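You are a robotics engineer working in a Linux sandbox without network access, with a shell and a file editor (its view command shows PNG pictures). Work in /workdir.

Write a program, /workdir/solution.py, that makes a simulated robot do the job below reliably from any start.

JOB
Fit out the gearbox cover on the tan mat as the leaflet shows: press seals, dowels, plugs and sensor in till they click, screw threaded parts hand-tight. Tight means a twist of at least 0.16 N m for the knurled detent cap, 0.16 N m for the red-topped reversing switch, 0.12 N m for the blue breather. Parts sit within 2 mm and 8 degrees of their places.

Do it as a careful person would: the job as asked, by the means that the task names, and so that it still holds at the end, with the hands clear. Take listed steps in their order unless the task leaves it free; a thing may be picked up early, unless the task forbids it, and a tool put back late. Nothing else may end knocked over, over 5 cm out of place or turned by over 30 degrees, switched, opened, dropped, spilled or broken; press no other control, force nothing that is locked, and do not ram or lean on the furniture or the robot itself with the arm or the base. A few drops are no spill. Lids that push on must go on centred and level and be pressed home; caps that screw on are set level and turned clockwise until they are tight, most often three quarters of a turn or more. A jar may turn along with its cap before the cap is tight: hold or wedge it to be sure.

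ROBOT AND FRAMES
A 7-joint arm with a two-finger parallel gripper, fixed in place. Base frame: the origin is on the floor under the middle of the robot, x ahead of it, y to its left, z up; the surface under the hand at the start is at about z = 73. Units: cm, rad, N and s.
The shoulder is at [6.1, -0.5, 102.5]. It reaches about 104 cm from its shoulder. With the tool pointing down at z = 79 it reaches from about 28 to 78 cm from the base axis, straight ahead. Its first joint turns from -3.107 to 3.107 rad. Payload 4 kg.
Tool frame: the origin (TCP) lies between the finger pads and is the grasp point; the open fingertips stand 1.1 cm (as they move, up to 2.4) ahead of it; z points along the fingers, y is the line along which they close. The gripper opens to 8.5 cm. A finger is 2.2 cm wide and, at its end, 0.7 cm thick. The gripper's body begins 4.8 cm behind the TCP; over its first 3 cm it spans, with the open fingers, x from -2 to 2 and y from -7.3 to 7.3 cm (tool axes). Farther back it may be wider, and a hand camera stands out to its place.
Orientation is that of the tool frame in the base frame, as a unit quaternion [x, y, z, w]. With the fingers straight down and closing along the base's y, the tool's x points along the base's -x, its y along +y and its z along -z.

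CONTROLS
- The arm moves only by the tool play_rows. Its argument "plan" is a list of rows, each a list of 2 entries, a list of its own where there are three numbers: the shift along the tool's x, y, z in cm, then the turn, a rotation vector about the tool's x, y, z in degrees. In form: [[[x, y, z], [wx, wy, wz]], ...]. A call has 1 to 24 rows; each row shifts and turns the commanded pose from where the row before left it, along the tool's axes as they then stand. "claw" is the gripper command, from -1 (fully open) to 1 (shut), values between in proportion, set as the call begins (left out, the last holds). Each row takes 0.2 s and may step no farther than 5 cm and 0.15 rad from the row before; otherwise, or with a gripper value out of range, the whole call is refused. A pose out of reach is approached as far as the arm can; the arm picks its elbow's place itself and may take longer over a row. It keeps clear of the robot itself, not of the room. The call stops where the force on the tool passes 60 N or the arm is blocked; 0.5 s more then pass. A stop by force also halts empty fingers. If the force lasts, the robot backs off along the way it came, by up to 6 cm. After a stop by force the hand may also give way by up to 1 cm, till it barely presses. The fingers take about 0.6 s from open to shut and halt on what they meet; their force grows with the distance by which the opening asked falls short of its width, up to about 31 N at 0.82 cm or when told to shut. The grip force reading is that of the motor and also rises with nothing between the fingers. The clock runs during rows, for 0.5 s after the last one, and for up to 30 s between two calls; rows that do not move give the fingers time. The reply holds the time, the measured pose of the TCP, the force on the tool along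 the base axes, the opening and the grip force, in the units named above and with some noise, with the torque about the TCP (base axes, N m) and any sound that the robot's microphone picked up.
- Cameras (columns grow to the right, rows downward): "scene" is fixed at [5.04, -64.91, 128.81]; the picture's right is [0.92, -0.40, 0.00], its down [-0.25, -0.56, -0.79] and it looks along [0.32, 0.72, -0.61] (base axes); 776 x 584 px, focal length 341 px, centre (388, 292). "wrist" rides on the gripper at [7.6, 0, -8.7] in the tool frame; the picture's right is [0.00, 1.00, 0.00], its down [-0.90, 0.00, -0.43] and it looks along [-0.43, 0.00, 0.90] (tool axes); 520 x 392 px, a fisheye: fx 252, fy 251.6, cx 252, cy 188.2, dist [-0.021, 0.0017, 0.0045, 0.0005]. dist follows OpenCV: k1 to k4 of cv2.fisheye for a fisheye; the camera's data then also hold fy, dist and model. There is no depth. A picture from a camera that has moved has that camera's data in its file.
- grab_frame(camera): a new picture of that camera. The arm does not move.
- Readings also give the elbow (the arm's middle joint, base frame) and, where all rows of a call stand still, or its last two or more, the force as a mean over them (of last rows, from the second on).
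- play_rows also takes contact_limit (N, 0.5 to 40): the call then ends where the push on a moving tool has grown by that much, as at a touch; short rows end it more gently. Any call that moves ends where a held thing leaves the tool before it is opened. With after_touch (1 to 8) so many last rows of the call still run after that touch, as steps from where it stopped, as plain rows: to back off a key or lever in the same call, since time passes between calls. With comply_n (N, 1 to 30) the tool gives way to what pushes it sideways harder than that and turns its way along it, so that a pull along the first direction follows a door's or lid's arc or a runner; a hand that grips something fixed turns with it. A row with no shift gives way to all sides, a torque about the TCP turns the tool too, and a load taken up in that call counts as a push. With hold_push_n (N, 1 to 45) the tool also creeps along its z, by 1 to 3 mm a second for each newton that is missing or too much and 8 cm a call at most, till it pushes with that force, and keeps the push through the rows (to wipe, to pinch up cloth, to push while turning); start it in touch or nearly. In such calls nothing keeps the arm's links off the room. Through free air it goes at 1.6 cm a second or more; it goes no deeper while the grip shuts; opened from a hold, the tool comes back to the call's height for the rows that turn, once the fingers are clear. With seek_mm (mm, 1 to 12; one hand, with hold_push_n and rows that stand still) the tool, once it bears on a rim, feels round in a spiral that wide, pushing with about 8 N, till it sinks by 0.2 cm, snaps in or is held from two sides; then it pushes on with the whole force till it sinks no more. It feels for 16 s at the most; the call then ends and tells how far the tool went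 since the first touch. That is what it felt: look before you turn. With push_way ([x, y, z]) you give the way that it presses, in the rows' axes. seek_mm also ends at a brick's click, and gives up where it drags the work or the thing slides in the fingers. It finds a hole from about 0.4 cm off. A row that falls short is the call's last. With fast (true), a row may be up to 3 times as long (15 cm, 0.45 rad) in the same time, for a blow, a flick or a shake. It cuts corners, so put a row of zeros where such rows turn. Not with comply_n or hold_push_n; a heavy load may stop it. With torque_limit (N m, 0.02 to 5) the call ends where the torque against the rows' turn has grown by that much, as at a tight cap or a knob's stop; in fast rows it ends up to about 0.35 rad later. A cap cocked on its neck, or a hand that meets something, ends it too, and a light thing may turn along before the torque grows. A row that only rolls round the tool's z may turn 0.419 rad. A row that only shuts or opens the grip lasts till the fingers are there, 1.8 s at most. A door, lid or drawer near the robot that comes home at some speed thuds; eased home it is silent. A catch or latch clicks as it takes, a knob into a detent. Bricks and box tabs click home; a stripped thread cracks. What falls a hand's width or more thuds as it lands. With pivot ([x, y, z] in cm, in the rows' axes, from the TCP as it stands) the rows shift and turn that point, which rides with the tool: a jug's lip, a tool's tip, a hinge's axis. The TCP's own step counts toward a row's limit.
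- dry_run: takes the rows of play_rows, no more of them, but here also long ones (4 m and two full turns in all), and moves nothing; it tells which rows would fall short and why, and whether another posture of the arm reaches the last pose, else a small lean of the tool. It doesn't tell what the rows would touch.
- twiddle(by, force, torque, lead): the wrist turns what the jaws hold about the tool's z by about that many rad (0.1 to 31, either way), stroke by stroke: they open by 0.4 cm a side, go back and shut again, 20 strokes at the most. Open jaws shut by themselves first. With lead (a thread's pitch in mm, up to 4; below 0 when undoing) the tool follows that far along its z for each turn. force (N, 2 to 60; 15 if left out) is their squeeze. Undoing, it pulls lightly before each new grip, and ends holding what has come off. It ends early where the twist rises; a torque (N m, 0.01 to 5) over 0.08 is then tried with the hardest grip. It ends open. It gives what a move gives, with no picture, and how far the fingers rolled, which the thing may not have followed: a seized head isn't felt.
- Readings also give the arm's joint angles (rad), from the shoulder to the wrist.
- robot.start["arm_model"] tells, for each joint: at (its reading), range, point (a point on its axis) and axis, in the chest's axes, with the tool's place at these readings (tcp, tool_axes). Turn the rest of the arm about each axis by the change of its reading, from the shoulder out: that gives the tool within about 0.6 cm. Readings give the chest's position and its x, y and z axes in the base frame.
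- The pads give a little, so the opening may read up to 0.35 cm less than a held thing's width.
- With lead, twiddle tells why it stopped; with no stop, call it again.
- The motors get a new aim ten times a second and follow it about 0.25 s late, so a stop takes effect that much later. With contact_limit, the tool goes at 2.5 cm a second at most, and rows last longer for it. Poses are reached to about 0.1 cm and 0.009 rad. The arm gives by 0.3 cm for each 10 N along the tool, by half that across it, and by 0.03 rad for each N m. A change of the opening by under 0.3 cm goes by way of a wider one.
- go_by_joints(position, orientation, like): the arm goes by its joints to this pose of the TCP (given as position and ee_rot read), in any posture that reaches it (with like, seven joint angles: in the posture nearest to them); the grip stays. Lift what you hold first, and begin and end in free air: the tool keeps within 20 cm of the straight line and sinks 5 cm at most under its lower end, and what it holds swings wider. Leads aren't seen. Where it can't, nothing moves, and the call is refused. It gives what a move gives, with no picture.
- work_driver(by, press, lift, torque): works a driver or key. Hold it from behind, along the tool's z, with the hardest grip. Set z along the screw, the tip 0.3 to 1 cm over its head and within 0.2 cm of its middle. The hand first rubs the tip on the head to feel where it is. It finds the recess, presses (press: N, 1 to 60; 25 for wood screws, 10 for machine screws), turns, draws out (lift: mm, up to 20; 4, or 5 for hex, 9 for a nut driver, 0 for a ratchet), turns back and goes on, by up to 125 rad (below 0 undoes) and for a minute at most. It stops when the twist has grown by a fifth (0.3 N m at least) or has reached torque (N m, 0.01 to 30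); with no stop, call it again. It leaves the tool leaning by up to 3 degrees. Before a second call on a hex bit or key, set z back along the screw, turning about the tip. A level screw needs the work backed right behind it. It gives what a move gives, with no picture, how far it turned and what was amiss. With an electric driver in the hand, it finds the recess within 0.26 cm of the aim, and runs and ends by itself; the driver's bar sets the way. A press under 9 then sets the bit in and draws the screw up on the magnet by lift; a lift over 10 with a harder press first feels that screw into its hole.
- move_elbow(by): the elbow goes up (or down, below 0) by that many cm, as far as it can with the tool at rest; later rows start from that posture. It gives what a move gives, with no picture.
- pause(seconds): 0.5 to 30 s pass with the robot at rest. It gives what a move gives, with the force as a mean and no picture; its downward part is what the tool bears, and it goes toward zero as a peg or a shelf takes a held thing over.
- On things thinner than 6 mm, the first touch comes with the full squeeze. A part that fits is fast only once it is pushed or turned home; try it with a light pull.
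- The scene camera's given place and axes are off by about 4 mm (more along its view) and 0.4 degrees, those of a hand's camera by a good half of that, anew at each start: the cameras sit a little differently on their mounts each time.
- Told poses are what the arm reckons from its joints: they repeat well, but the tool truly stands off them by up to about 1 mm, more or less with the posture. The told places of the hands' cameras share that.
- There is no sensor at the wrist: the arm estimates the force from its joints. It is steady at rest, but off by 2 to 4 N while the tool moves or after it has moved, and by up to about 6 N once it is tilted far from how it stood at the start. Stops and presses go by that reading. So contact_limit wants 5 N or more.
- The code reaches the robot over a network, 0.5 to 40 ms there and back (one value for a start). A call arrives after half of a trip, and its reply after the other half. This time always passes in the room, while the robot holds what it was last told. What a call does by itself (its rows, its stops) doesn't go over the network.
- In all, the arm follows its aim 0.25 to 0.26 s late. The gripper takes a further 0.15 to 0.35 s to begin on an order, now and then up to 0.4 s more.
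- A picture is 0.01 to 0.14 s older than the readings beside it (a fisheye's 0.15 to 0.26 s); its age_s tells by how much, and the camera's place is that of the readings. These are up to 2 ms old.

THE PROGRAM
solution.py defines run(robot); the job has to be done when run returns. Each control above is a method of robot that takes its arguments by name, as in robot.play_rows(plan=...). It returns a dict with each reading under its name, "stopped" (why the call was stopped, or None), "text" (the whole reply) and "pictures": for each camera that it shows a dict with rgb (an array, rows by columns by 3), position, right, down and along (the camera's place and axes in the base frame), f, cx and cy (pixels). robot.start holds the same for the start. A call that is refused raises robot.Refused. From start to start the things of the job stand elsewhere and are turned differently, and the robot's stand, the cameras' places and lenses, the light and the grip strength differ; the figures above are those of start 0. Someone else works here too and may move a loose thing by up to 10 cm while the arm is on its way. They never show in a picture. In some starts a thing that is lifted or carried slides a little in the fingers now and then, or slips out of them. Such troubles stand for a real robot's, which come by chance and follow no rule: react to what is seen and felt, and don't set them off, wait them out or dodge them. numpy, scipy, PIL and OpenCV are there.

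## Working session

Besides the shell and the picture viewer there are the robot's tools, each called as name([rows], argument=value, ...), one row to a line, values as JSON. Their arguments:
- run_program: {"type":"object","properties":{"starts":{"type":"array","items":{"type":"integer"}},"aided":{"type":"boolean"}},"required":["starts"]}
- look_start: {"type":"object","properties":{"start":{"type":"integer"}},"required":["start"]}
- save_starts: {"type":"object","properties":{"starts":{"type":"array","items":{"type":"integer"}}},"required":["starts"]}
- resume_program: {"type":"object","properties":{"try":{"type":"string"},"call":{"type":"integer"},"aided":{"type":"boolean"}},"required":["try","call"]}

Start 0 reads:
t: 0.0
position: [49.19, 23.1, 99.34]
ee_rot: [0.0, 1.0, 0.0, 0.0]
contact_force: [0.0, 0.0, 0.0]
wrist_torque: [0.0, 0.0, 0.0]
grip_width: 8.51
grip_force: 0.0
joint angles: [0.187, 0.522, -0.494, 1.4, 0.248, 1.281, 2.447]
elbow: [26.5, 3.21, 139.09]
chest position: [-0.0, -0.01, 102.49]
chest axes: [[1.0, -0.0002, 0.0], [0.0002, 1.0, 0.0], [0.0, 0.0, 1.0]]
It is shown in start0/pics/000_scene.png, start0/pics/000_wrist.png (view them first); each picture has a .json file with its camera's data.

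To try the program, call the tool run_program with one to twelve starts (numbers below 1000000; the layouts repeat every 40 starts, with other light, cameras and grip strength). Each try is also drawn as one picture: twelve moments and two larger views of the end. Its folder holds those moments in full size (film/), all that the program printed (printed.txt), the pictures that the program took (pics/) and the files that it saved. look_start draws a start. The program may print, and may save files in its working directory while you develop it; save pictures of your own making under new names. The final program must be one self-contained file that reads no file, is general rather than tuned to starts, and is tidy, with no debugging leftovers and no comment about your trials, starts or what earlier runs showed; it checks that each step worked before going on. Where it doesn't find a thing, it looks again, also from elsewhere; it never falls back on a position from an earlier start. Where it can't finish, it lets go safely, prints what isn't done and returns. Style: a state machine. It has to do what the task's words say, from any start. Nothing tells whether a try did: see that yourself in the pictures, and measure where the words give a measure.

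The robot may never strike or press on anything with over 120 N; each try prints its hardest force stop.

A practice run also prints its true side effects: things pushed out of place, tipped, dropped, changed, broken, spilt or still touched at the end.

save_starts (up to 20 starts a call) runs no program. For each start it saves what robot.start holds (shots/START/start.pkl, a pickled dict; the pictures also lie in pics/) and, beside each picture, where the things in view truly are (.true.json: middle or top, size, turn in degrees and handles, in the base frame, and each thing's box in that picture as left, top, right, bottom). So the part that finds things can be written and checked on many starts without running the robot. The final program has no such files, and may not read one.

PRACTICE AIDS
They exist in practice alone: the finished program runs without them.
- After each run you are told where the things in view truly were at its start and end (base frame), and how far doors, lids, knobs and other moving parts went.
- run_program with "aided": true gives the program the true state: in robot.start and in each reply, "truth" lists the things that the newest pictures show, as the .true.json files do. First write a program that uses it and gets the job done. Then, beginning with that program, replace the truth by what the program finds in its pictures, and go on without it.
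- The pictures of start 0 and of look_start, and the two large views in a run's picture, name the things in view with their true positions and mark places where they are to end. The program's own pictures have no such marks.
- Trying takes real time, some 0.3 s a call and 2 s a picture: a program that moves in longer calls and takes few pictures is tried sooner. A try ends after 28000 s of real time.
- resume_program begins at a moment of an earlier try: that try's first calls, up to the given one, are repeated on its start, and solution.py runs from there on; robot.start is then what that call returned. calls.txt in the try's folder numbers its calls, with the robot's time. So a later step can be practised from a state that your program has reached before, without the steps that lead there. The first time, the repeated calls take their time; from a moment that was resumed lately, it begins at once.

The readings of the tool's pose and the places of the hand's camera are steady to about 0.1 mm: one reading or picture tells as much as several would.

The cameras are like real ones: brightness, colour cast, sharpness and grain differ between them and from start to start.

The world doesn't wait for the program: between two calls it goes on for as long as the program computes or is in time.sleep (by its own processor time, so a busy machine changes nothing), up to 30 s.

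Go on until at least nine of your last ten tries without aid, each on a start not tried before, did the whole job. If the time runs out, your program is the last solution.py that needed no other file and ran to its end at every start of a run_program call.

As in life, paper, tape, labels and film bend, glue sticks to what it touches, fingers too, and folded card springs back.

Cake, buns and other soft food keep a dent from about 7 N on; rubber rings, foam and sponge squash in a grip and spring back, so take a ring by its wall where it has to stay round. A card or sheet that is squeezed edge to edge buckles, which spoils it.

```bash
cd /workdir; ls -laR . | head -50; cat start0/pics/*.json; nproc; free -g; python3 -c "import cv2, scipy, numpy; print(cv2.__version__, scipy.__version__, numpy.__version__)"; pip list 2>/dev/null
```

```text
.:
total 16
drwxr-xr-x  4 agent agent 4096 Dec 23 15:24 .
drwxr-xr-x 22 root  root  4096 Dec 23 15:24 ..
drwxr-xr-x  2 agent agent 4096 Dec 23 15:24 pics
drwxr-xr-x  3 agent agent 4096 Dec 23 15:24 start0

./pics:
total 8
drwxr-xr-x 2 agent agent 4096 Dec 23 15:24 .
drwxr-xr-x 4 agent agent 4096 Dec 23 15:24 ..

./start0:
total 12
drwxr-xr-x 3 agent agent 4096 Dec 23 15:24 .
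drwxr-xr-x 4 agent agent 4096 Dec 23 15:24 ..
drwxr-xr-x 2 agent agent 4096 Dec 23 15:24 pics

./start0/pics:
total 876
drwxr-xr-x 2 agent agent   4096 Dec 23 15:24 .
drwxr-xr-x 3 agent agent   4096 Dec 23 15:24 ..
-rw-r--r-- 1 agent agent    196 Jan  1  1970 000_scene.json
-rw-r--r-- 1 agent agent 573692 Jan  1  1970 000_scene.png
-rw-r--r-- 1 agent agent    268 Jan  1  1970 000_wrist.json
-rw-r--r-- 1 agent agent 301898 Jan  1  1970 000_wrist.png
{"position": [5.04, -64.91, 128.81], "right": [0.9162, -0.4006, 0.0], "down": [-0.2453, -0.5611, -0.7906], "along": [0.3167, 0.7243, -0.6124], "f": 341.2, "cx": 388.0, "cy": 292.0, "age_s": 0.113}{"position": [41.66, 23.16, 108.01], "right": [-0.0009, 1.0, 0.0003], "down": [0.9037, 0.0007, 0.4282], "along": [0.4282, 0.0007, -0.9037], "f": 252.0, "cx": 252.0, "cy": 188.2, "fy": 251.6, "dist": [-0.021, 0.0017, 0.0045, 0.0005], "model": "fisheye", "age_s": 0.247}2
               total        used        free      shared  buff/cache   available
Mem:               3           0           3           0           0           3
Swap:              0           0           0
4.12.0 1.16.1 2.3.5
```

View /workdir/start0/pics/000_scene.png

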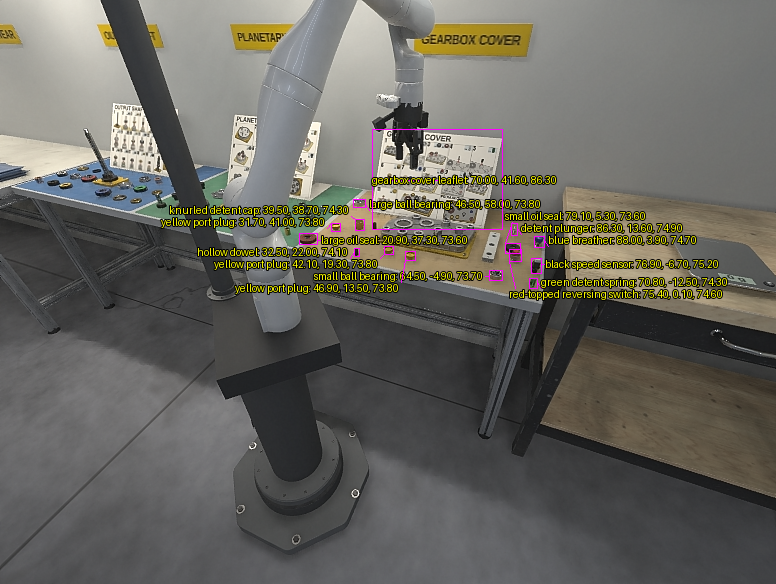

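View /workdir/start0/pics/000_wrist.png

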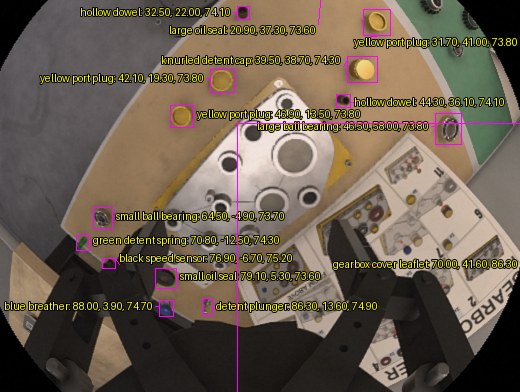

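save_starts(starts=[0,1,2,3,4,5,6,7,8,9,10,11,12,13,14,15,16,17,18,19])

```text
shots/0: start.pkl, pics/000_scene.true.json, pics/000_wrist.true.json
shots/1: start.pkl, pics/000_scene.true.json, pics/000_wrist.true.json
shots/2: start.pkl, pics/000_scene.true.json, pics/000_wrist.true.json
shots/3: start.pkl, pics/000_scene.true.json, pics/000_wrist.true.json
shots/4: start.pkl, pics/000_scene.true.json, pics/000_wrist.true.json
shots/5: start.pkl, pics/000_scene.true.json, pics/000_wrist.true.json
shots/6: start.pkl, pics/000_scene.true.json, pics/000_wrist.true.json
shots/7: start.pkl, pics/000_scene.true.json, pics/000_wrist.true.json
shots/8: start.pkl, pics/000_scene.true.json, pics/000_wrist.true.json
shots/9: start.pkl, pics/000_scene.true.json, pics/000_wrist.true.json
shots/10: start.pkl, pics/000_scene.true.json, pics/000_wrist.true.json
shots/11: start.pkl, pics/000_scene.true.json, pics/000_wrist.true.json
shots/12: start.pkl, pics/000_scene.true.json, pics/000_wrist.true.json
shots/13: start.pkl, pics/000_scene.true.json, pics/000_wrist.true.json
shots/14: start.pkl, pics/000_scene.true.json, pics/000_wrist.true.json
shots/15: start.pkl, pics/000_scene.true.json, pics/000_wrist.true.json
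shots/16: start.pkl, pics/000_scene.true.json, pics/000_wrist.true.json
shots/17: start.pkl, pics/000_scene.true.json, pics/000_wrist.true.json
shots/18: start.pkl, pics/000_scene.true.json, pics/000_wrist.true.json
shots/19: start.pkl, pics/000_scene.true.json, pics/000_wrist.true.json
```

look_start(start=1)

```text
t: 0.0
position: [45.46, -0.26, 103.69]
ee_rot: [0.001, 1.0, 0.0, 0.001]
contact_force: [0.0, 0.0, 0.0]
wrist_torque: [0.0, 0.0, 0.0]
grip_width: 8.53
grip_force: 0.0
joint angles: [2.18, -0.73, 1.47, 1.663, 0.726, 1.569, 2.395]
elbow: [22.69, -22.0, 134.31]
chest position: [0.01, -0.01, 102.49]
chest axes: [[1.0, 0.0, 0.0], [0.0, 1.0, 0.0], [0.0, 0.0, 1.0]]
pictures: runs/002_start1/pics/000_scene.png, runs/002_start1/pics/000_wrist.png
```

```bash
cd /workdir; cat shots/0/pics/000_scene.true.json; echo; cat shots/0/pics/000_wrist.true.json; echo; ls shots/0 shots/0/pics; python3 -c "
import pickle
d=pickle.load(open('shots/0/start.pkl','rb'))
for k,v in d.items():
    if k=='pictures':
        for c,p in v.items(): print(c,{a:(b if a!='rgb' else b.shape) for a,b in p.items()})
    else: print(k,repr(v))
"
```

```text
{"time_s": 0.0, "things": [{"name": "large ball bearing", "centre": [46.5, 58.0, 73.8], "size": [4.7, 4.7, 1.5], "yaw": -171.0, "tilt": 0, "foot_top_z": [73.0, 74.5], "box": [353, 199, 365, 207]}, {"name": "small ball bearing", "centre": [64.5, -4.9, 73.7], "size": [3.5, 3.5, 1.4], "yaw": 30.0, "tilt": 0, "foot_top_z": [73.0, 74.4], "box": [489, 270, 502, 280]}, {"name": "detent plunger", "centre": [86.3, 13.6, 74.9], "size": [1.5, 1.5, 3.8], "yaw": -114.0, "tilt": 0, "foot_top_z": [73.0, 76.8], "box": [511, 223, 517, 235]}, {"name": "green detent spring", "centre": [70.8, -12.5, 74.3], "size": [1.4, 1.4, 2.6], "yaw": 12.0, "tilt": 0, "foot_top_z":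 [73.0, 75.6], "box": [529, 278, 537, 288]}, {"name": "large oil seal", "centre": [20.9, 37.3, 73.6], "size": [5.7, 5.7, 1.2], "yaw": 114.0, "tilt": 0, "foot_top_z": [73.0, 74.2], "box": [299, 233, 317, 244]}, {"name": "small oil seal", "centre": [79.1, 5.3, 73.6], "size": [4.5, 4.5, 1.1], "yaw": 24.0, "tilt": 0, "foot_top_z": [73.0, 74.1], "box": [505, 243, 520, 253]}, {"name": "hollow dowel", "centre": [44.3, 36.1, 74.1], "size": [1.4, 1.4, 2.2], "yaw": -95.0, "tilt": 0, "foot_top_z": [73.0, 75.2]}, {"name": "hollow dowel", "centre": [32.5, 22.0, 74.1], "size": [1.4, 1.4, 2.2], "yaw": 98.0, "tilt": 0, "foot_top_z": [73.0, 75.2], "box": [354, 248, 359, 256]}, {"name": "yellow port plug", "centre": [42.1, 19.3, 73.8], "size": [3.0, 3.0, 1.7], "yaw": -78.0, "tilt": 0, "foot_top_z": [73.0, 74.7], "box": [384, 246, 393, 254]}, {"name": "yellow port plug", "centre": [31.7, 41.0, 73.8], "size": [3.0, 3.0, 1.7], "yaw": -158.0, "tilt": 0, "foot_top_z": [73.0, 74.7], "box": [331, 223, 340, 231]}, {"name": "yellow port plug", "centre": [46.9, 13.5, 73.8], "size": [3.0, 3.0, 1.7], "yaw": 157.0, "tilt": 0, "foot_top_z": [73.0, 74.7], "box": [405, 251, 415, 260]}, {"name": "knurled detent cap", "centre": [39.5, 38.7, 74.3], "size": [3.1, 3.1, 2.7], "yaw": -180.0, "tilt": 0, "foot_top_z": [73.0, 75.7], "box": [355, 219, 364, 230]}, {"name": "black speed sensor", "centre": [76.9, -6.7, 75.2], "size": [2.4, 4.0, 4.4], "yaw": 143.0, "tilt": 0, "foot_top_z": [73.0, 77.4], "box": [531, 258, 541, 273]}, {"name": "red-topped reversing switch", "centre": [75.4, 0.1, 74.6], "size": [3.1, 2.7, 3.3], "yaw": 139.0, "tilt": 0, "foot_top_z": [73.0, 76.3], "box": [509, 249, 521, 261]}, {"name": "blue breather", "centre": [88.0, 3.9, 74.7], "size": [2.5, 2.5, 3.4], "yaw": 161.0, "tilt": 0, "foot_top_z":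 [73.0, 76.4], "box": [534, 236, 544, 247]}, {"name": "gearbox cover leaflet", "centre": [70.0, 41.6, 86.3], "size": [42.0, 19.3, 26.5], "yaw": -43.0, "tilt": 0, "foot_top_z": [73.0, 99.5], "box": [372, 129, 502, 229]}]}
{"time_s": 0.0, "things": [{"name": "large ball bearing", "centre": [46.5, 58.0, 73.8], "size": [4.7, 4.7, 1.5], "yaw": -171.0, "tilt": 0, "foot_top_z": [73.0, 74.5], "box": [435, 113, 461, 144]}, {"name": "small ball bearing", "centre": [64.5, -4.9, 73.7], "size": [3.5, 3.5, 1.4], "yaw": 30.0, "tilt": 0, "foot_top_z": [73.0, 74.4], "box": [93, 207, 112, 228]}, {"name": "detent plunger", "centre": [86.3, 13.6, 74.9], "size": [1.5, 1.5, 3.8], "yaw": -114.0, "tilt": 0, "foot_top_z": [73.0, 76.8], "box": [202, 298, 212, 315]}, {"name": "green detent spring", "centre": [70.8, -12.5, 74.3], "size": [1.4, 1.4, 2.6], "yaw": 12.0, "tilt": 0, "foot_top_z": [73.0, 75.6], "box": [76, 235, 89, 250]}, {"name": "large oil seal", "centre": [20.9, 37.3, 73.6], "size": [5.7, 5.7, 1.2], "yaw": 114.0, "tilt": 0, "foot_top_z": [73.0, 74.2], "box": [322, -65, 377, -21]}, {"name": "small oil seal", "centre": [79.1, 5.3, 73.6], "size": [4.5, 4.5, 1.1], "yaw": 24.0, "tilt": 0, "foot_top_z": [73.0, 74.1], "box": [155, 268, 176, 288]}, {"name": "hollow dowel", "centre": [44.3, 36.1, 74.1], "size": [1.4, 1.4, 2.2], "yaw": -95.0, "tilt": 0, "foot_top_z": [73.0, 75.2], "box": [336, 94, 350, 107]}, {"name": "hollow dowel", "centre": [32.5, 22.0, 74.1], "size": [1.4, 1.4, 2.2], "yaw": 98.0, "tilt": 0, "foot_top_z": [73.0, 75.2], "box": [237, 6, 249, 19]}, {"name": "yellow port plug", "centre": [42.1, 19.3, 73.8], "size": [3.0, 3.0, 1.7], "yaw": -78.0, "tilt": 0, "foot_top_z": [73.0, 74.7], "box": [210, 69, 234, 92]}, {"name": "yellow port plug", "centre": [31.7, 41.0, 73.8], "size": [3.0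, 3.0, 1.7], "yaw": -158.0, "tilt": 0, "foot_top_z": [73.0, 74.7], "box": [363, 9, 390, 35]}, {"name": "yellow port plug", "centre": [46.9, 13.5, 73.8], "size": [3.0, 3.0, 1.7], "yaw": 157.0, "tilt": 0, "foot_top_z": [73.0, 74.7], "box": [170, 105, 193, 127]}, {"name": "knurled detent cap", "centre": [39.5, 38.7, 74.3], "size": [3.1, 3.1, 2.7], "yaw": -180.0, "tilt": 0, "foot_top_z": [73.0, 75.7], "box": [347, 56, 377, 82]}, {"name": "black speed sensor", "centre": [76.9, -6.7, 75.2], "size": [2.4, 4.0, 4.4], "yaw": 143.0, "tilt": 0, "foot_top_z": [73.0, 77.4], "box": [102, 258, 115, 268]}, {"name": "red-topped reversing switch", "centre": [75.4, 0.1, 74.6], "size": [3.1, 2.7, 3.3], "yaw": 139.0, "tilt": 0, "foot_top_z": [73.0, 76.3]}, {"name": "blue breather", "centre": [88.0, 3.9, 74.7], "size": [2.5, 2.5, 3.4], "yaw": 161.0, "tilt": 0, "foot_top_z": [73.0, 76.4], "box": [159, 300, 173, 316]}, {"name": "gearbox cover leaflet", "centre": [70.0, 41.6, 86.3], "size": [42.0, 19.3, 26.5], "yaw": -43.0, "tilt": 0, "foot_top_z": [73.0, 99.5], "box": [237, 123, 533, 405]}]}
shots/0:
pics
start.pkl

shots/0/pics:
000_scene.json
000_scene.png
000_scene.true.json
000_wrist.json
000_wrist.png
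000_wrist.true.json
stopped None
text 't: 0.0\nposition: [49.19, 23.1, 99.34]\nee_rot: [0.0, 1.0, 0.0, 0.0]\ncontact_force: [0.0, 0.0, 0.0]\nwrist_torque: [0.0, 0.0, 0.0]\ngrip_width: 8.51\ngrip_force: 0.0\njoint angles: [0.187, 0.522, -0.494, 1.4, 0.248, 1.281, 2.447]\nelbow: [26.5, 3.21, 139.09]\nchest position: [-0.0, -0.01, 102.49]\nchest axes: [[1.0, -0.0002, 0.0], [0.0002, 1.0, 0.0], [0.0, 0.0, 1.0]]'
t 0.0
position [49.19, 23.1, 99.34]
ee_rot [0.0, 1.0, 0.0, 0.0]
contact_force [0.0, 0.0, 0.0]
wrist_torque [0.0, 0.0, 0.0]
grip_width 8.51
grip_force 0.0
joint angles [0.187, 0.522, -0.494, 1.4, 0.248, 1.281, 2.447]
elbow [26.5, 3.21, 139.09]
chest position [-0.0, -0.01, 102.49]
chest axes [[1.0, -0.0002, 0.0], [0.0002, 1.0, 0.0], [0.0, 0.0, 1.0]]
scene {'position': array([  5.04, -64.91, 128.81]), 'right': array([ 0.9162, -0.4006,  0.    ]), 'down': array([-0.2453, -0.5611, -0.7906]), 'along': array([ 0.3167,  0.7243, -0.6124]), 'f': 341.2, 'cx': 388.0, 'cy': 292.0, 'age_s': 0.113, 'rgb': (584, 776, 3)}
wrist {'position': array([ 41.66,  23.16, 108.01]), 'right': array([-9.e-04,  1.e+00,  3.e-04]), 'down': array([9.037e-01, 7.000e-04, 4.282e-01]), 'along': array([ 4.282e-01,  7.000e-04, -9.037e-01]), 'f': 252.0, 'cx': 252.0, 'cy': 188.2, 'fy': 251.6, 'dist': array([-0.021 ,  0.0017,  0.0045,  0.0005]), 'model': 'fisheye', 'age_s': 0.247, 'rgb': (392, 520, 3)}
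arm_model {'at': [0.1871, 0.52168, -0.4934, 1.40028, 0.24801, 1.28177, 2.44695], 'range': [[-3.05433, 3.05433], [-2.19911, 2.19911], [-3.05433, 3.05433], [0.03491, 2.53073], [-3.05433, 3.05433], [-2.04204, 2.04204], [-3.05433, 3.05433]], 'point': [[6.0, 0.0, -12.84], [6.1, -0.53, 0.0], [16.52, 0.79, 18.24], [26.46, 3.25, 36.63], [41.43, 16.55, 30.84], [49.21, 23.07, 27.81], [49.19, 23.1, 11.07]], 'axis': [[0.0, 0.0, 1.0], [-0.186, 0.9826, 0.0], [-0.4896, -0.0927, -0.867], [-0.5673, 0.789, 0.236], [-0.7357, -0.6143, 0.2853], [-0.6407, 0.7678, 0.0008], [0.0006, -0.0005, 1.0]], 'slides': [False, False, False, False, False, False, False], 'tcp': [49.18, 23.1, -3.14], 'tool_axes': [[-1.0, -0.0008, 0.0006], [-0.0008, 1.0, 0.0005], [-0.0006, 0.0005, -1.0]]}
```

View /workdir/runs/002_start1/pics/000_scene.png

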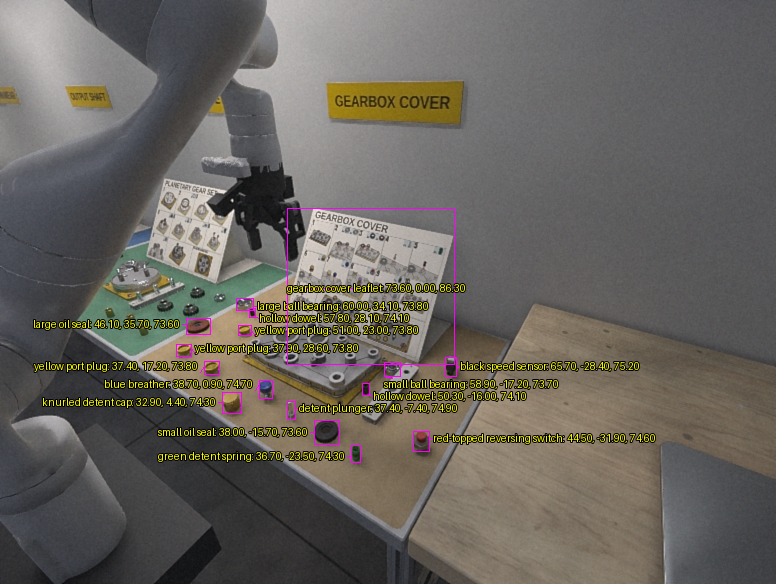

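View /workdir/runs/002_start1/pics/000_wrist.png

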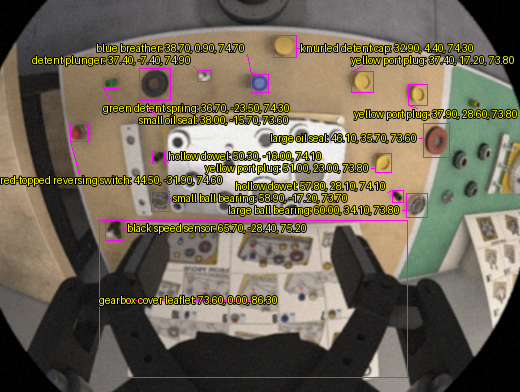

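save_starts(starts=[20,21,22,23,24,25,26,27,28,29,30,31,32,33,34,35,36,37,38,39])

```text
shots/20: start.pkl, pics/000_scene.true.json, pics/000_wrist.true.json
shots/21: start.pkl, pics/000_scene.true.json, pics/000_wrist.true.json
shots/22: start.pkl, pics/000_scene.true.json, pics/000_wrist.true.json
shots/23: start.pkl, pics/000_scene.true.json, pics/000_wrist.true.json
shots/24: start.pkl, pics/000_scene.true.json, pics/000_wrist.true.json
shots/25: start.pkl, pics/000_scene.true.json, pics/000_wrist.true.json
shots/26: start.pkl, pics/000_scene.true.json, pics/000_wrist.true.json
shots/27: start.pkl, pics/000_scene.true.json, pics/000_wrist.true.json
shots/28: start.pkl, pics/000_scene.true.json, pics/000_wrist.true.json
shots/29: start.pkl, pics/000_scene.true.json, pics/000_wrist.true.json
shots/30: start.pkl, pics/000_scene.true.json, pics/000_wrist.true.json
shots/31: start.pkl, pics/000_scene.true.json, pics/000_wrist.true.json
shots/32: start.pkl, pics/000_scene.true.json, pics/000_wrist.true.json
shots/33: start.pkl, pics/000_scene.true.json, pics/000_wrist.true.json
shots/34: start.pkl, pics/000_scene.true.json, pics/000_wrist.true.json
shots/35: start.pkl, pics/000_scene.true.json, pics/000_wrist.true.json
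shots/36: start.pkl, pics/000_scene.true.json, pics/000_wrist.true.json
shots/37: start.pkl, pics/000_scene.true.json, pics/000_wrist.true.json
shots/38: start.pkl, pics/000_scene.true.json, pics/000_wrist.true.json
shots/39: start.pkl, pics/000_scene.true.json, pics/000_wrist.true.json
```

```bash
cd /workdir; cat > summ.py <<'E'
import json,pickle,numpy as np
for s in range(40):
    d=pickle.load(open(f'shots/{s}/start.pkl','rb'))
    T={}
    for c in('scene','wrist'):
        for t in json.load(open(f'shots/{s}/pics/000_{c}.true.json'))['things']:
            T[(t['name'],tuple(t['centre']))]=t
    L=[t for t in T.values() if 'leaflet' in t['name']]
    r=[np.hypot(t['centre'][0]-6,t['centre'][1]) for t in T.values() if 'leaflet' not in t['name']]
    print(s,len(T),d['position'],d['ee_rot'],d['chest position'],[(l['centre'],l['yaw']) for l in L],'r %.0f %.0f'%(min(r),max(r)),np.round(d['pictures']['scene']['position']),d['pictures']['scene']['f'],d['pictures']['wrist']['f'],d['pictures']['wrist']['rgb'].shape, set(t['tilt'] for t in T.values()))
import collections
C=collections.Counter()
for s in range(40):
    for t in json.load(open(f'shots/{s}/pics/000_scene.true.json'))['things']:
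        C[(t['name'],tuple(t['size']),tuple(t['foot_top_z']))]+=1
for k in sorted(C): print(k,C[k])
E
python3 summ.py
python3 - <<'E'
from PIL import Image
for k in range(2):
    W=Image.new('RGB',(520*4,392*5))
    for i in range(20):
        W.paste(Image.open(f'/workdir/shots/{i+20*k}/pics/000_wrist.png').resize((520,392)),(520*(i%4),392*(i//4)))
    W.save(f'/workdir/pics/w{k}.png')
E
```

```text
0 16 [49.19, 23.1, 99.34] [0.0, 1.0, 0.0, 0.0] [-0.0, -0.01, 102.49] [([70.0, 41.6, 86.3], -43.0)] r 34 82 [  5. -65. 129.] 341.2 252.0 (392, 520, 3) {0}
1 16 [45.46, -0.26, 103.69] [0.001, 1.0, 0.0, 0.001] [0.01, -0.01, 102.49] [([73.6, 0.0, 86.3], -90.0)] r 27 66 [  5. -50. 129.] 364.8 252.0 (392, 520, 3) {0}
2 15 [54.0, 5.57, 101.59] [0.0, 1.0, -0.001, -0.001] [-0.0, 0.0, 102.48] [] r 31 79 [  5.  65. 145.] 352.6 252.0 (392, 520, 3) {0}
3 16 [48.5, -24.31, 104.23] [0.001, 1.0, 0.001, -0.001] [0.0, 0.02, 102.47] [([77.9, -28.0, 86.3], -91.0)] r 39 75 [ 22. -50. 129.] 361.9 252.0 (392, 520, 3) {0}
4 16 [32.23, 29.87, 101.87] [0.0, 1.0, 0.001, 0.0] [0.02, -0.0, 102.47] [] r 35 74 [ 22.  65. 145.] 335.1 252.0 (392, 520, 3) {0, 97}
5 16 [25.94, 37.95, 103.67] [0.0, 1.0, 0.0, 0.0] [0.01, -0.02, 102.49] [] r 39 82 [ 40.  65. 129.] 315.2 252.0 (392, 520, 3) {0}
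6 16 [27.96, 36.48, 100.25] [0.0, 1.0, 0.0, 0.0] [0.01, -0.02, 102.47] [] r 45 89 [  5. -50. 129.] 306.0 252.0 (392, 520, 3) {0}
7 16 [37.26, 27.38, 101.41] [0.0, 1.0, 0.0, 0.0] [0.01, 0.01, 102.49] [] r 42 84 [ 22. -65. 129.] 327.5 252.0 (392, 520, 3) {0}
8 16 [46.87, -18.92, 104.92] [-0.002, 1.0, -0.001, -0.001] [-0.0, 0.0, 102.49] [] r 44 87 [  5. -50. 145.] 302.0 252.0 (392, 520, 3) {0}
9 16 [18.2, 38.59, 105.16] [0.0, 1.0, 0.0, 0.0] [-0.01, 0.0, 102.48] [] r 38 76 [ 40.  65. 145.] 382.1 252.0 (392, 520, 3) {0}
10 16 [8.29, 45.18, 100.12] [0.001, 1.0, -0.001, 0.0] [0.01, 0.01, 102.47] [] r 45 84 [ 40.  50. 145.] 330.8 252.0 (392, 520, 3) {0}
11 16 [48.17, 25.17, 104.39] [0.0, 1.0, 0.0, 0.0] [-0.01, -0.0, 102.49] [([62.2, 41.6, 86.3], -45.0)] r 30 59 [ 22.  65. 129.] 325.7 252.0 (392, 520, 3) {0}
12 16 [31.42, 33.58, 109.42] [0.0, 1.0, 0.0, 0.0] [-0.01, 0.0, 102.48] [] r 39 82 [ 22. -50. 145.] 328.8 252.0 (392, 520, 3) {0}
13 15 [45.97, -1.53, 105.81] [0.0, 1.0, 0.0, 0.001] [0.0, 0.01, 102.47] [] r 46 86 [ 22. -50. 129.] 291.4 252.0 (392, 520, 3) {0}
14 16 [50.12, 16.28, 103.58] [-0.001, 1.0, 0.0, 0.0] [-0.02, 0.0, 102.47] [([70.5, 34.8, 86.3], -46.0)] r 31 83 [ 22. -65. 145.] 352.2 252.0 (392, 520, 3) {0}
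15 16 [42.75, 16.96, 101.04] [0.001, 1.0, 0.0, 0.0] [0.01, 0.0, 102.48] [([71.7, 34.1, 86.3], -45.0)] r 30 76 [ 22. -50. 129.] 324.6 252.0 (392, 520, 3) {0}
16 16 [19.91, 41.48, 104.78] [0.0, 1.0, 0.0, 0.0] [-0.01, -0.01, 102.49] [] r 34 74 [ 40. -50. 145.] 333.3 252.0 (392, 520, 3) {0}
17 15 [54.35, 0.24, 99.34] [0.0, 1.0, 0.0, 0.0] [-0.0, 0.01, 102.46] [] r 40 70 [ 22.  65. 145.] 303.9 252.0 (392, 520, 3) {0}
18 15 [45.51, 6.43, 102.52] [0.0, 1.0, -0.001, 0.0] [0.01, 0.01, 102.48] [] r 38 89 [  5. -50. 145.] 313.9 252.0 (392, 520, 3) {0}
19 16 [23.54, 39.49, 105.93] [0.001, 1.0, -0.001, 0.0] [-0.0, 0.01, 102.48] [] r 44 91 [  5. -65. 129.] 381.1 252.0 (392, 520, 3) {0, 70}
20 15 [41.6, -7.14, 107.6] [0.0, 1.0, -0.001, 0.0] [-0.02, 0.01, 102.48] [] r 35 79 [ 22. -65. 129.] 300.3 252.0 (392, 520, 3) {0}
21 16 [27.13, 37.12, 104.81] [0.0, 1.0, 0.0, 0.0] [-0.01, -0.01, 102.49] [] r 32 77 [  5. -50. 145.] 327.1 252.0 (392, 520, 3) {0}
22 15 [45.49, -6.58, 108.96] [0.0, 1.0, 0.0, 0.0] [0.0, 0.01, 102.48] [] r 35 87 [ 22. -50. 129.] 298.6 252.0 (392, 520, 3) {0, 180}
23 16 [22.82, 39.9, 108.91] [0.0, 1.0, 0.001, 0.0] [-0.0, 0.02, 102.47] [] r 44 81 [  5.  65. 129.] 357.4 252.0 (392, 520, 3) {0}
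24 16 [49.71, 18.8, 101.36] [0.0, 1.0, 0.0, 0.0] [-0.0, -0.01, 102.48] [([69.7, 34.3, 86.3], -45.0)] r 31 85 [  5. -65. 145.] 388.2 252.0 (392, 520, 3) {0}
25 16 [30.84, 34.08, 106.17] [0.0, 1.0, 0.0, -0.001] [-0.0, -0.02, 102.48] [([64.7, 39.8, 86.3], -45.0)] r 36 68 [ 22. -65. 145.] 305.5 252.0 (392, 520, 3) {0}
26 16 [5.47, 45.63, 105.16] [0.0, 1.0, 0.001, 0.0] [0.01, -0.02, 102.47] [] r 45 87 [ 40. -65. 129.] 384.5 252.0 (392, 520, 3) {0}
27 16 [7.92, 44.89, 101.18] [0.0, 1.0, 0.0, 0.0] [-0.01, -0.0, 102.49] [] r 34 67 [ 40.  65. 145.] 391.3 252.0 (392, 520, 3) {0}
28 15 [46.33, 28.44, 102.92] [0.0, 1.0, 0.001, 0.001] [-0.0, 0.02, 102.48] [([75.7, 43.6, 86.3], -46.0)] r 42 69 [ 22. -65. 129.] 310.5 252.0 (392, 520, 3) {0, 70}
29 15 [51.87, -16.25, 100.63] [0.001, 1.0, 0.0, 0.0] [0.01, 0.0, 102.49] [] r 39 80 [ 40.  50. 145.] 353.7 252.0 (392, 520, 3) {0}
30 16 [10.6, 44.71, 104.75] [0.0, 1.0, 0.0, 0.0] [-0.02, -0.02, 102.47] [] r 31 75 [ 40. -65. 145.] 347.2 252.0 (392, 520, 3) {0}
31 15 [45.46, -6.78, 108.75] [0.002, 1.0, 0.0, 0.0] [-0.01, 0.01, 102.49] [] r 34 79 [  5.  65. 129.] 384.5 252.0 (392, 520, 3) {0}
32 16 [27.61, 40.73, 100.16] [0.001, 1.0, 0.001, 0.001] [-0.0, -0.01, 102.48] [] r 36 76 [ 40.  65. 129.] 291.3 252.0 (392, 520, 3) {0}
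33 16 [18.3, 42.17, 107.92] [0.0, 1.0, 0.0, 0.0] [-0.01, 0.01, 102.5] [] r 45 85 [ 22.  65. 145.] 354.7 252.0 (392, 520, 3) {0}
34 15 [52.29, 15.6, 108.76] [0.001, 1.0, 0.0, 0.001] [-0.0, 0.01, 102.48] [] r 47 76 [  5. -50. 129.] 337.1 252.0 (392, 520, 3) {0}
35 15 [54.06, 5.39, 99.47] [0.0, 1.0, 0.0, 0.0] [-0.01, -0.01, 102.48] [] r 41 81 [  5. -65. 129.] 308.0 252.0 (392, 520, 3) {0}
36 16 [45.42, 29.84, 103.39] [0.0, 1.0, 0.0, 0.0] [-0.02, 0.0, 102.49] [([69.6, 55.3, 86.3], -48.0)] r 46 87 [  5.  50. 145.] 298.2 252.0 (392, 520, 3) {0}
37 15 [42.63, 17.26, 103.59] [0.0, 1.0, 0.0, 0.0] [-0.01, 0.01, 102.48] [] r 46 86 [  5.  65. 145.] 292.6 252.0 (392, 520, 3) {0}
38 16 [8.11, 45.25, 102.31] [-0.001, 1.0, 0.0, 0.0] [0.0, -0.01, 102.49] [] r 49 83 [ 40.  50. 145.] 260.0 252.0 (392, 520, 3) {0}
39 16 [23.01, 39.81, 109.0] [0.001, 1.0, 0.0, 0.0] [0.01, -0.0, 102.47] [] r 35 83 [ 22. -50. 145.] 344.9 252.0 (392, 520, 3) {0}
('black speed sensor', (2.4, 4.0, 4.4), (73.0, 77.4)) 40
('blue breather', (2.5, 2.5, 3.4), (71.9, 76.3)) 2
('blue breather', (2.5, 2.5, 3.4), (73.0, 76.4)) 37
('blue breather', (2.5, 2.5, 3.4), (73.4, 76.8)) 1
('bronze planet bush', (1.8, 1.8, 2.4), (73.0, 75.4)) 19
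('detent plunger', (1.5, 1.5, 3.8), (72.4, 74.9)) 1
('detent plunger', (1.5, 1.5, 3.8), (73.0, 76.8)) 38
('gearbox cover leaflet', (42.0, 19.3, 26.5), (73.0, 99.5)) 10
('green detent spring', (1.4, 1.4, 2.6), (73.0, 75.6)) 40
('hollow dowel', (1.4, 1.4, 2.2), (73.0, 75.2)) 79
('knurled detent cap', (3.1, 3.1, 2.7), (73.0, 75.7)) 40
('large ball bearing', (4.7, 4.7, 1.5), (73.0, 74.5)) 40
('large oil seal', (5.7, 5.7, 1.2), (73.0, 74.2)) 40
('planet gear', (4.1, 4.1, 2.4), (73.0, 75.4)) 1
('red-topped reversing switch', (3.1, 2.7, 3.3), (73.0, 76.3)) 40
('small ball bearing', (3.5, 3.5, 1.4), (73.0, 74.4)) 40
('small oil seal', (4.5, 4.5, 1.1), (73.0, 74.1)) 40
('yellow port plug', (3.0, 3.0, 1.7), (73.0, 74.7)) 120
```

View /workdir/pics/w0.png

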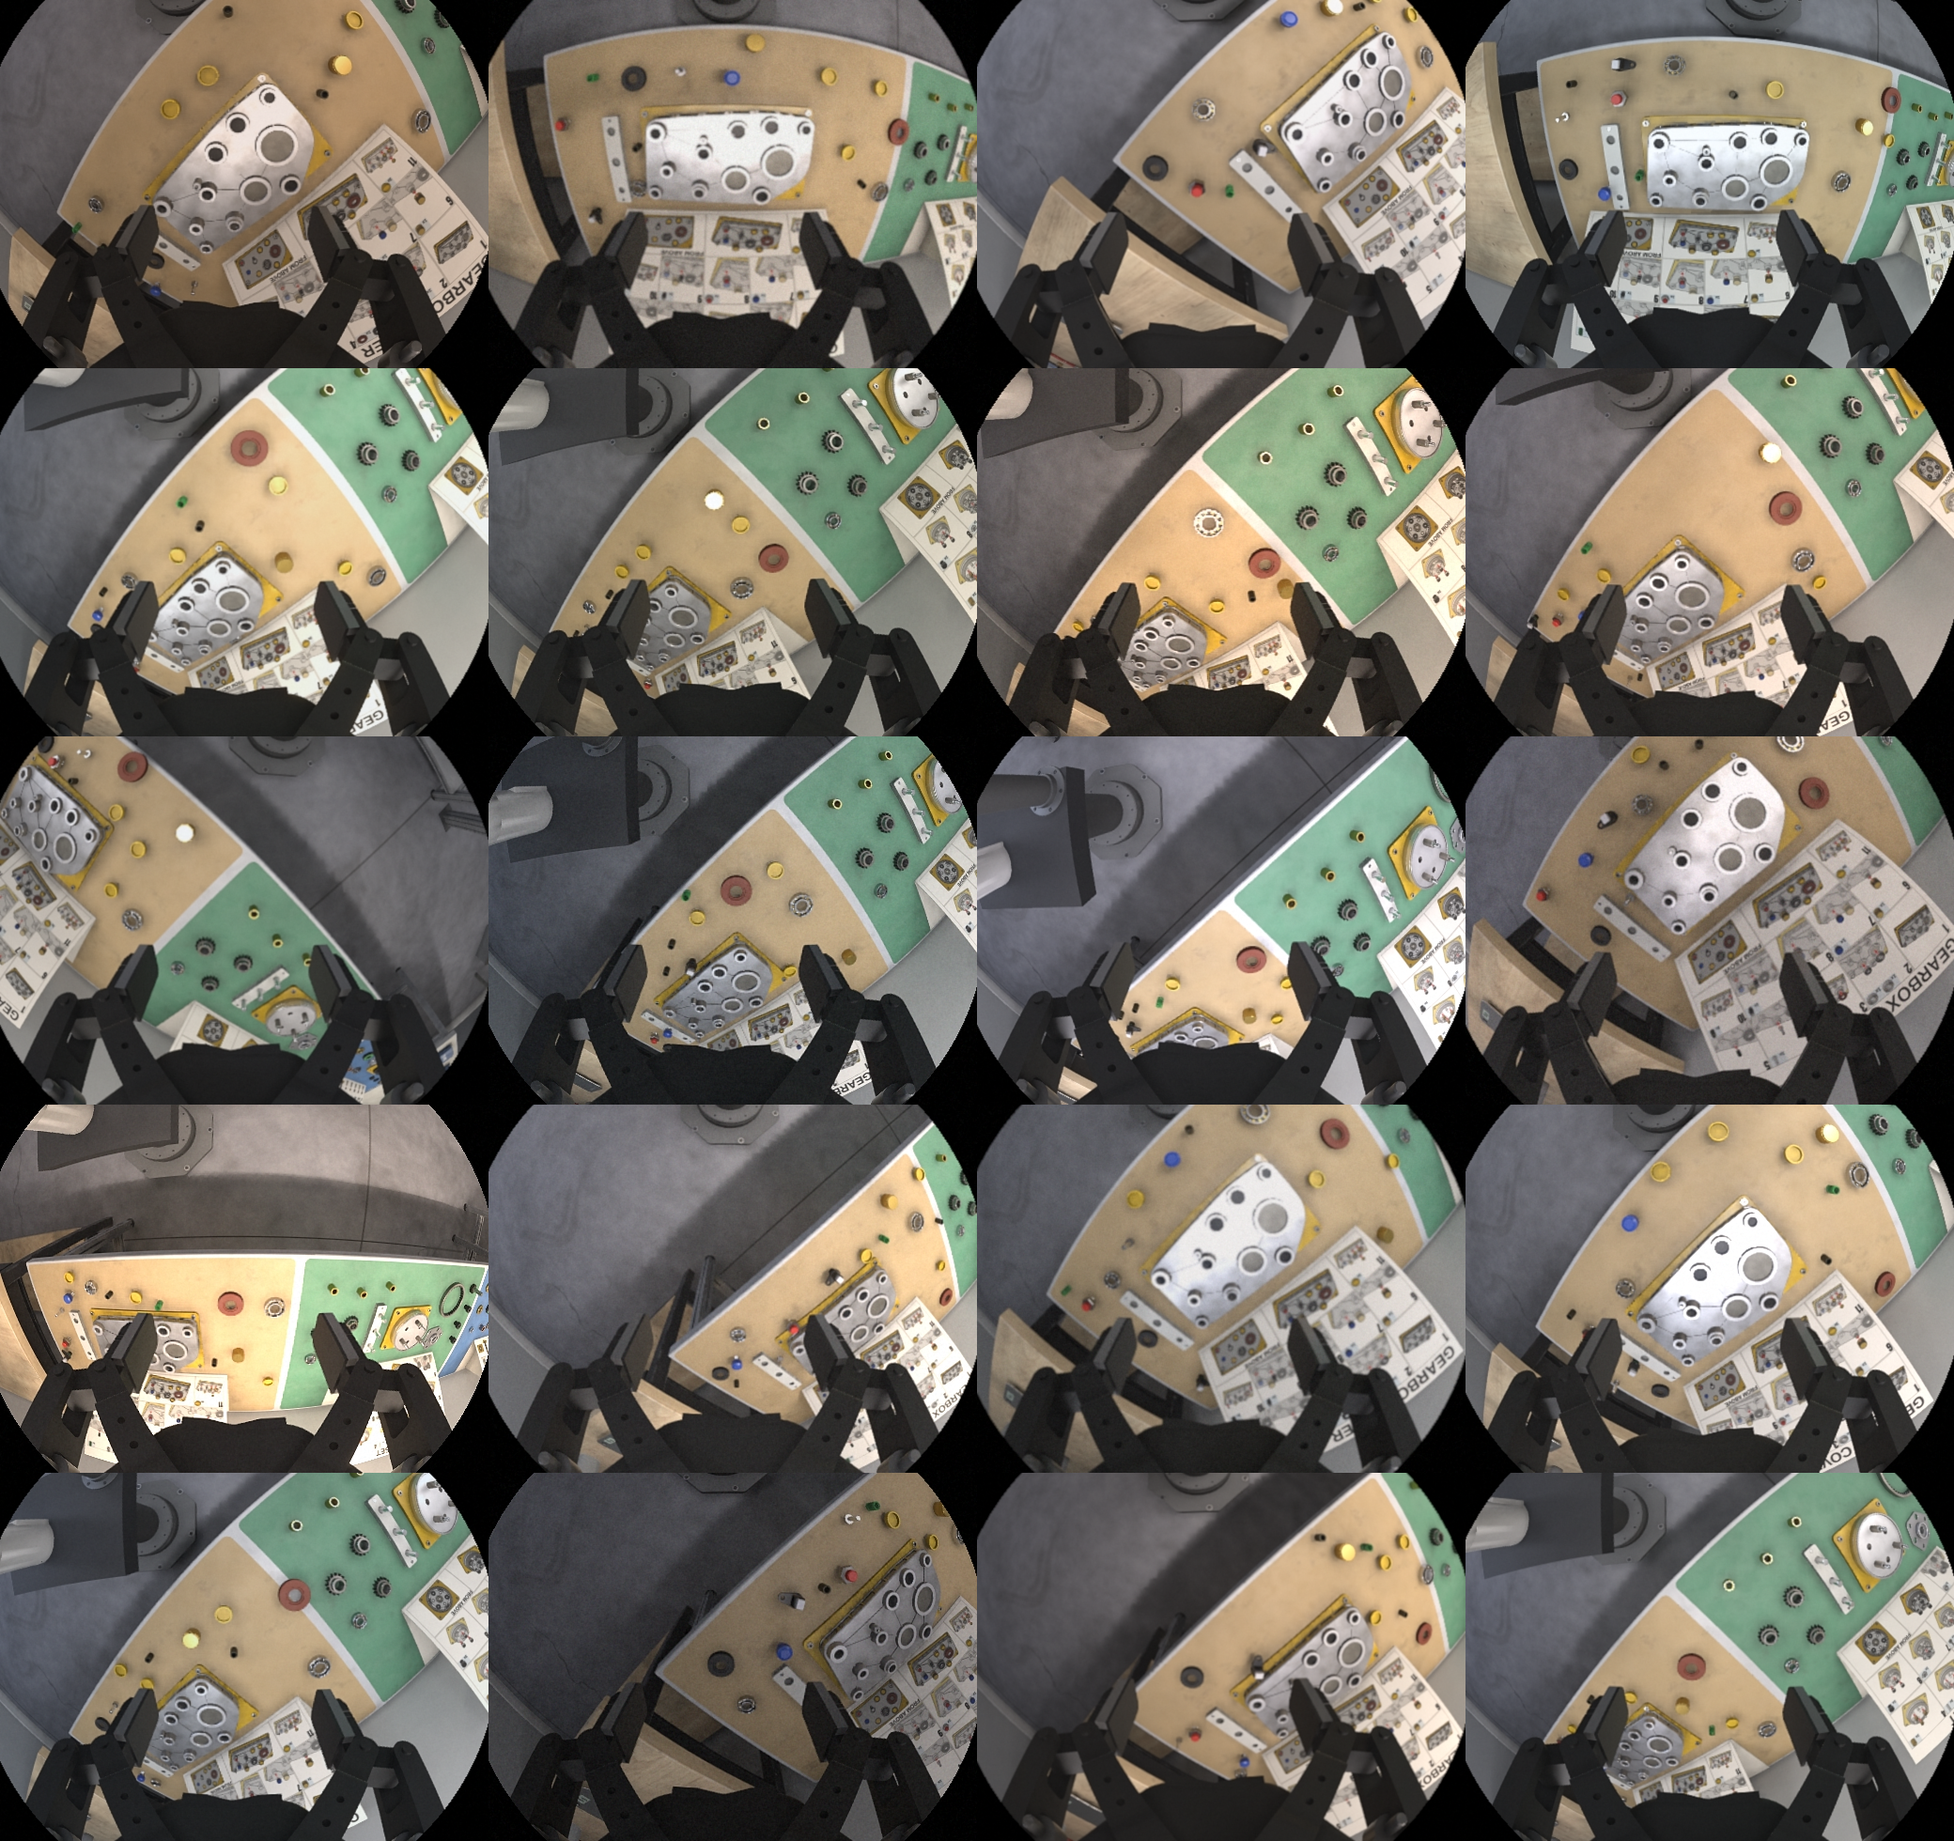

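```bash
mkdir -p /workdir/dev; cd /workdir; cat > dev/xlib.py <<'E'
import numpy as np, cv2, pickle, time
from scipy.spatial.transform import Rotation as Rot
CAM_P=np.array([7.6,0,-8.7])
CAM_R=np.array([[0,1,0],[-0.9037,0,-0.4282],[-0.4282,0,0.9037]]).T
def down(yaw):
    return Rot.from_euler('z',yaw).as_matrix()@np.diag([-1.,1,-1])
class Arm:
    def __init__(s,robot):
        s.r=robot; s.take(robot.start); s.n=0
    def take(s,o):
        s.o=o; s.p=np.array(o['position'],float); s.R=Rot.from_quat(o['ee_rot']).as_matrix(); return o
    def rows(s,p,R,step=4.5,ang=0.14,p0=None,R0=None):
        p0=s.p if p0 is None else p0; R0=s.R if R0 is None else R0
        d=np.asarray(p,float)-p0; w=Rot.from_matrix(R0.T@R).as_rotvec()
        n=max(1,int(np.ceil(max(np.linalg.norm(d)/step,np.linalg.norm(w)/ang))))
        out=[]
        for i in range(n):
            Ri=R0@Rot.from_rotvec(w*i/n).as_matrix()
            out.append([(Ri.T@d/n).tolist(),np.degrees(w/n).tolist()])
        return out
    def go(s,p,R=None,step=4.5,ang=0.14,**k):
        R=s.R if R is None else R
        rows=s.rows(p,R,step,ang)
        while rows:
            s.take(s.r.play_rows(plan=rows[:24],**k)); rows=rows[24:]
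            if s.o['stopped']: print('STOP',s.o['stopped']); break
        return s.o
    def still(s,n=1,**k):
        return s.take(s.r.play_rows(plan=[[[0,0,0],[0,0,0]]]*n,**k))
    def snap(s,name,cam='wrist'):
        o=s.r.grab_frame(camera=cam)
        pickle.dump(dict(pic=o['pictures'][cam],p=s.p,R=s.R,truth=o.get('truth'),w=s.o['grip_width']),open(f'{name}.pkl','wb'))
        return o
E
cat > dev/x1.py <<'E'
def run(robot):
    a=Arm(robot)
    print([k for k in robot.start], dir(robot))
    t=np.radians(26.8)
    up=np.array([np.sin(t),0,np.cos(t)]); nrm=np.array([-np.cos(t),0,np.sin(t)])
    b=np.array([64.,0,73.2])
    def pose(u,y,d,pitch):
        R=Rot.from_euler('y',-np.radians(pitch)).as_matrix()@down(0)
        c=b+up*u+np.array([0,y,0])+nrm*d
        return c-R@CAM_P,R
    o=a.go([45,0,105],down(0)); print(o['text'], o['pictures'].keys())
    a.go(*pose(18,0,28,55)); print(a.o['text']); a.snap('far')
    i=0
    for u,ys in((25,(14,5,-5,-14)),(18,(-14,-5,5,14)),(11,(14,5,-5,-14))):
        for y in ys:
            a.go(*pose(u,y,13.5,45 if u>12 else 40),contact_limit=10); print(a.o['position'],a.o['stopped']); a.snap(f'l{i}'); i+=1
    a.go([45,0,105],down(0))
    for y in (-8,0,8):
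        a.go([60,y,90],down(0)); a.snap(f'c{y}')
E
cat dev/xlib.py dev/x1.py > solution.py
```

```text
(no output)
```

run_program(starts=[1], aided=true)

```text
start 1: the program ran to its end; ended at 64 s after 34 calls; force stops 0; side effects: none; picture: runs/004_start1/film.png
truly, at the start (base frame, cm): large ball bearing middle [60.0, 34.1, 73.8], turned 115.0 degrees; small ball bearing middle [58.9, -17.2, 73.7], turned -168.0 degrees; detent plunger middle [37.4, -7.4, 74.9], turned -143.0 degrees; green detent spring middle [36.7, -23.5, 74.3], turned 92.0 degrees; large oil seal middle [46.1, 35.7, 73.6], turned 37.0 degrees; small oil seal middle [38.0, -15.7, 73.6], turned -19.0 degrees; hollow dowel middle [57.8, 28.1, 74.1], turned 60.0 degrees; hollow dowel middle [50.3, -16.0, 74.1], turned -162.0 degrees; yellow port plug middle [37.9, 28.6, 73.8], turned -10.0 degrees; yellow port plug middle [51.0, 23.0, 73.8], turned 96.0 degrees; yellow port plug middle [37.4, 17.2, 73.8], turned -101.0 degrees; knurled detent cap middle [32.9, 4.4, 74.3], turned 95.0 degrees; black speed sensor middle [65.7, -28.4, 75.2], turned 103.0 degrees; red-topped reversing switch middle [44.5, -31.9, 74.6], turned 86.0 degrees; blue breather middle [38.7, 0.9, 74.7], turned -151.0 degrees; gearbox cover leaflet middle [73.6, 0.0, 86.3], turned -90.0 degrees
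truly, at the end (base frame, cm): large ball bearing middle [60.0, 34.1, 73.8], turned 115.0 degrees; small ball bearing middle [58.9, -17.2, 73.7], turned -168.0 degrees; detent plunger middle [37.4, -7.4, 74.9], turned -143.0 degrees; green detent spring middle [36.7, -23.5, 74.3], turned 92.0 degrees; large oil seal middle [46.1, 35.7, 73.6], turned 37.0 degrees; small oil seal middle [38.0, -15.7, 73.6], turned -19.0 degrees; hollow dowel middle [57.8, 28.1, 74.1], turned 60.0 degrees; hollow dowel middle [50.3, -16.0, 74.1], turned -162.0 degrees; yellow port plug middle [37.9, 28.6, 73.8], turned -10.0 degrees; yellow port plug middle [51.0, 23.0, 73.8], turned 96.0 degrees; yellow port plug middle [37.4, 17.2, 73.8], turned -101.0 degrees; knurled detent cap middle [32.9, 4.4, 74.3], turned 95.0 degrees; black speed sensor middle [65.7, -28.4, 75.2], turned 103.0 degrees; red-topped reversing switch middle [44.5, -31.9, 74.6], turned 86.0 degrees; blue breather middle [38.7, 0.9, 74.7], turned -151.0 degrees; gearbox cover leaflet middle [73.6, 0.0, 86.3], turned -90.0 degrees
['stopped', 'text', 't', 'position', 'ee_rot', 'contact_force', 'wrist_torque', 'grip_width', 'grip_force', 'joint angles', 'elbow', 'chest position', 'chest axes', 'truth', 'pictures', 'arm_model'] ['Refused', '__class__', '__delattr__', '__dict__', '__dir__', '__doc__', '__eq__', '__firstlineno__', '__format__', '__ge__', '__getattr__', '__getattribute__', '__getstate__', '__gt__', '__hash__', '__init__', '__init_subclass__', '__le__', '__lt__', '__module__', '__ne__', '__new__', '__reduce__', '__reduce_ex__', '__repr__', '__setattr__', '__sizeof__', '__static_attributes__', '__str__', '__subclasshook__', '__weakref__', '_answer', '_n', 'start']
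t: 1.3
position: [44.99, 0.03, 105.04]
ee_rot: [0.001, 1.0, 0.0, 0.001]
contact_force: [1.5, -0.4, -0.5]
wrist_torque: [-0.16, 0.13, -0.12]
grip_width: 8.53
grip_force: 0.1
joint angles: [2.173, -0.71, 1.447, 1.644, 0.705, 1.595, 2.396]
elbow: [22.21, -21.6, 134.79]
joints allow a turn about the tool's z of: [6.109, -1.047]
chest position: [0.01, -0.01, 102.49]
chest axes: [[1.0, 0.0, 0.0], [0.0, 1.0, 0.0], [0.0, 0.0, 1.0]] dict_keys([])
t: 3.6
position: [58.6, 0.01, 103.01]
ee_rot: [-0.004, 0.887, 0.001, 0.461]
contact_force: [0.0, -0.9, -2.2]
wrist_torque: [-0.09, -0.42, -0.19]
grip_width: 8.53
grip_force: 0.1
joint angles: [1.991, -0.639, 1.545, 2.286, 1.993, 0.757, 1.398]
elbow: [17.1, -22.03, 136.61]
joints allow a turn about the tool's z of: [4.887, -2.793]
chest position: [0.01, -0.01, 102.49]
chest axes: [[1.0, 0.0, 0.0], [0.0, 1.0, 0.0], [0.0, 0.0, 1.0]]
[74.83, 13.96, 100.86] None
[74.77, 4.99, 100.83] None
[74.77, -5.0, 100.76] None
[74.83, -14.04, 100.81] None
[71.55, -13.87, 94.6] None
[71.59, -5.07, 94.6] None
[71.51, 5.04, 94.64] None
[71.61, 13.94, 94.61] None
[68.36, 14.04, 87.25] None
[68.31, 4.98, 87.35] None
[68.28, -5.03, 87.35] None
[68.38, -14.01, 87.35] None
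```

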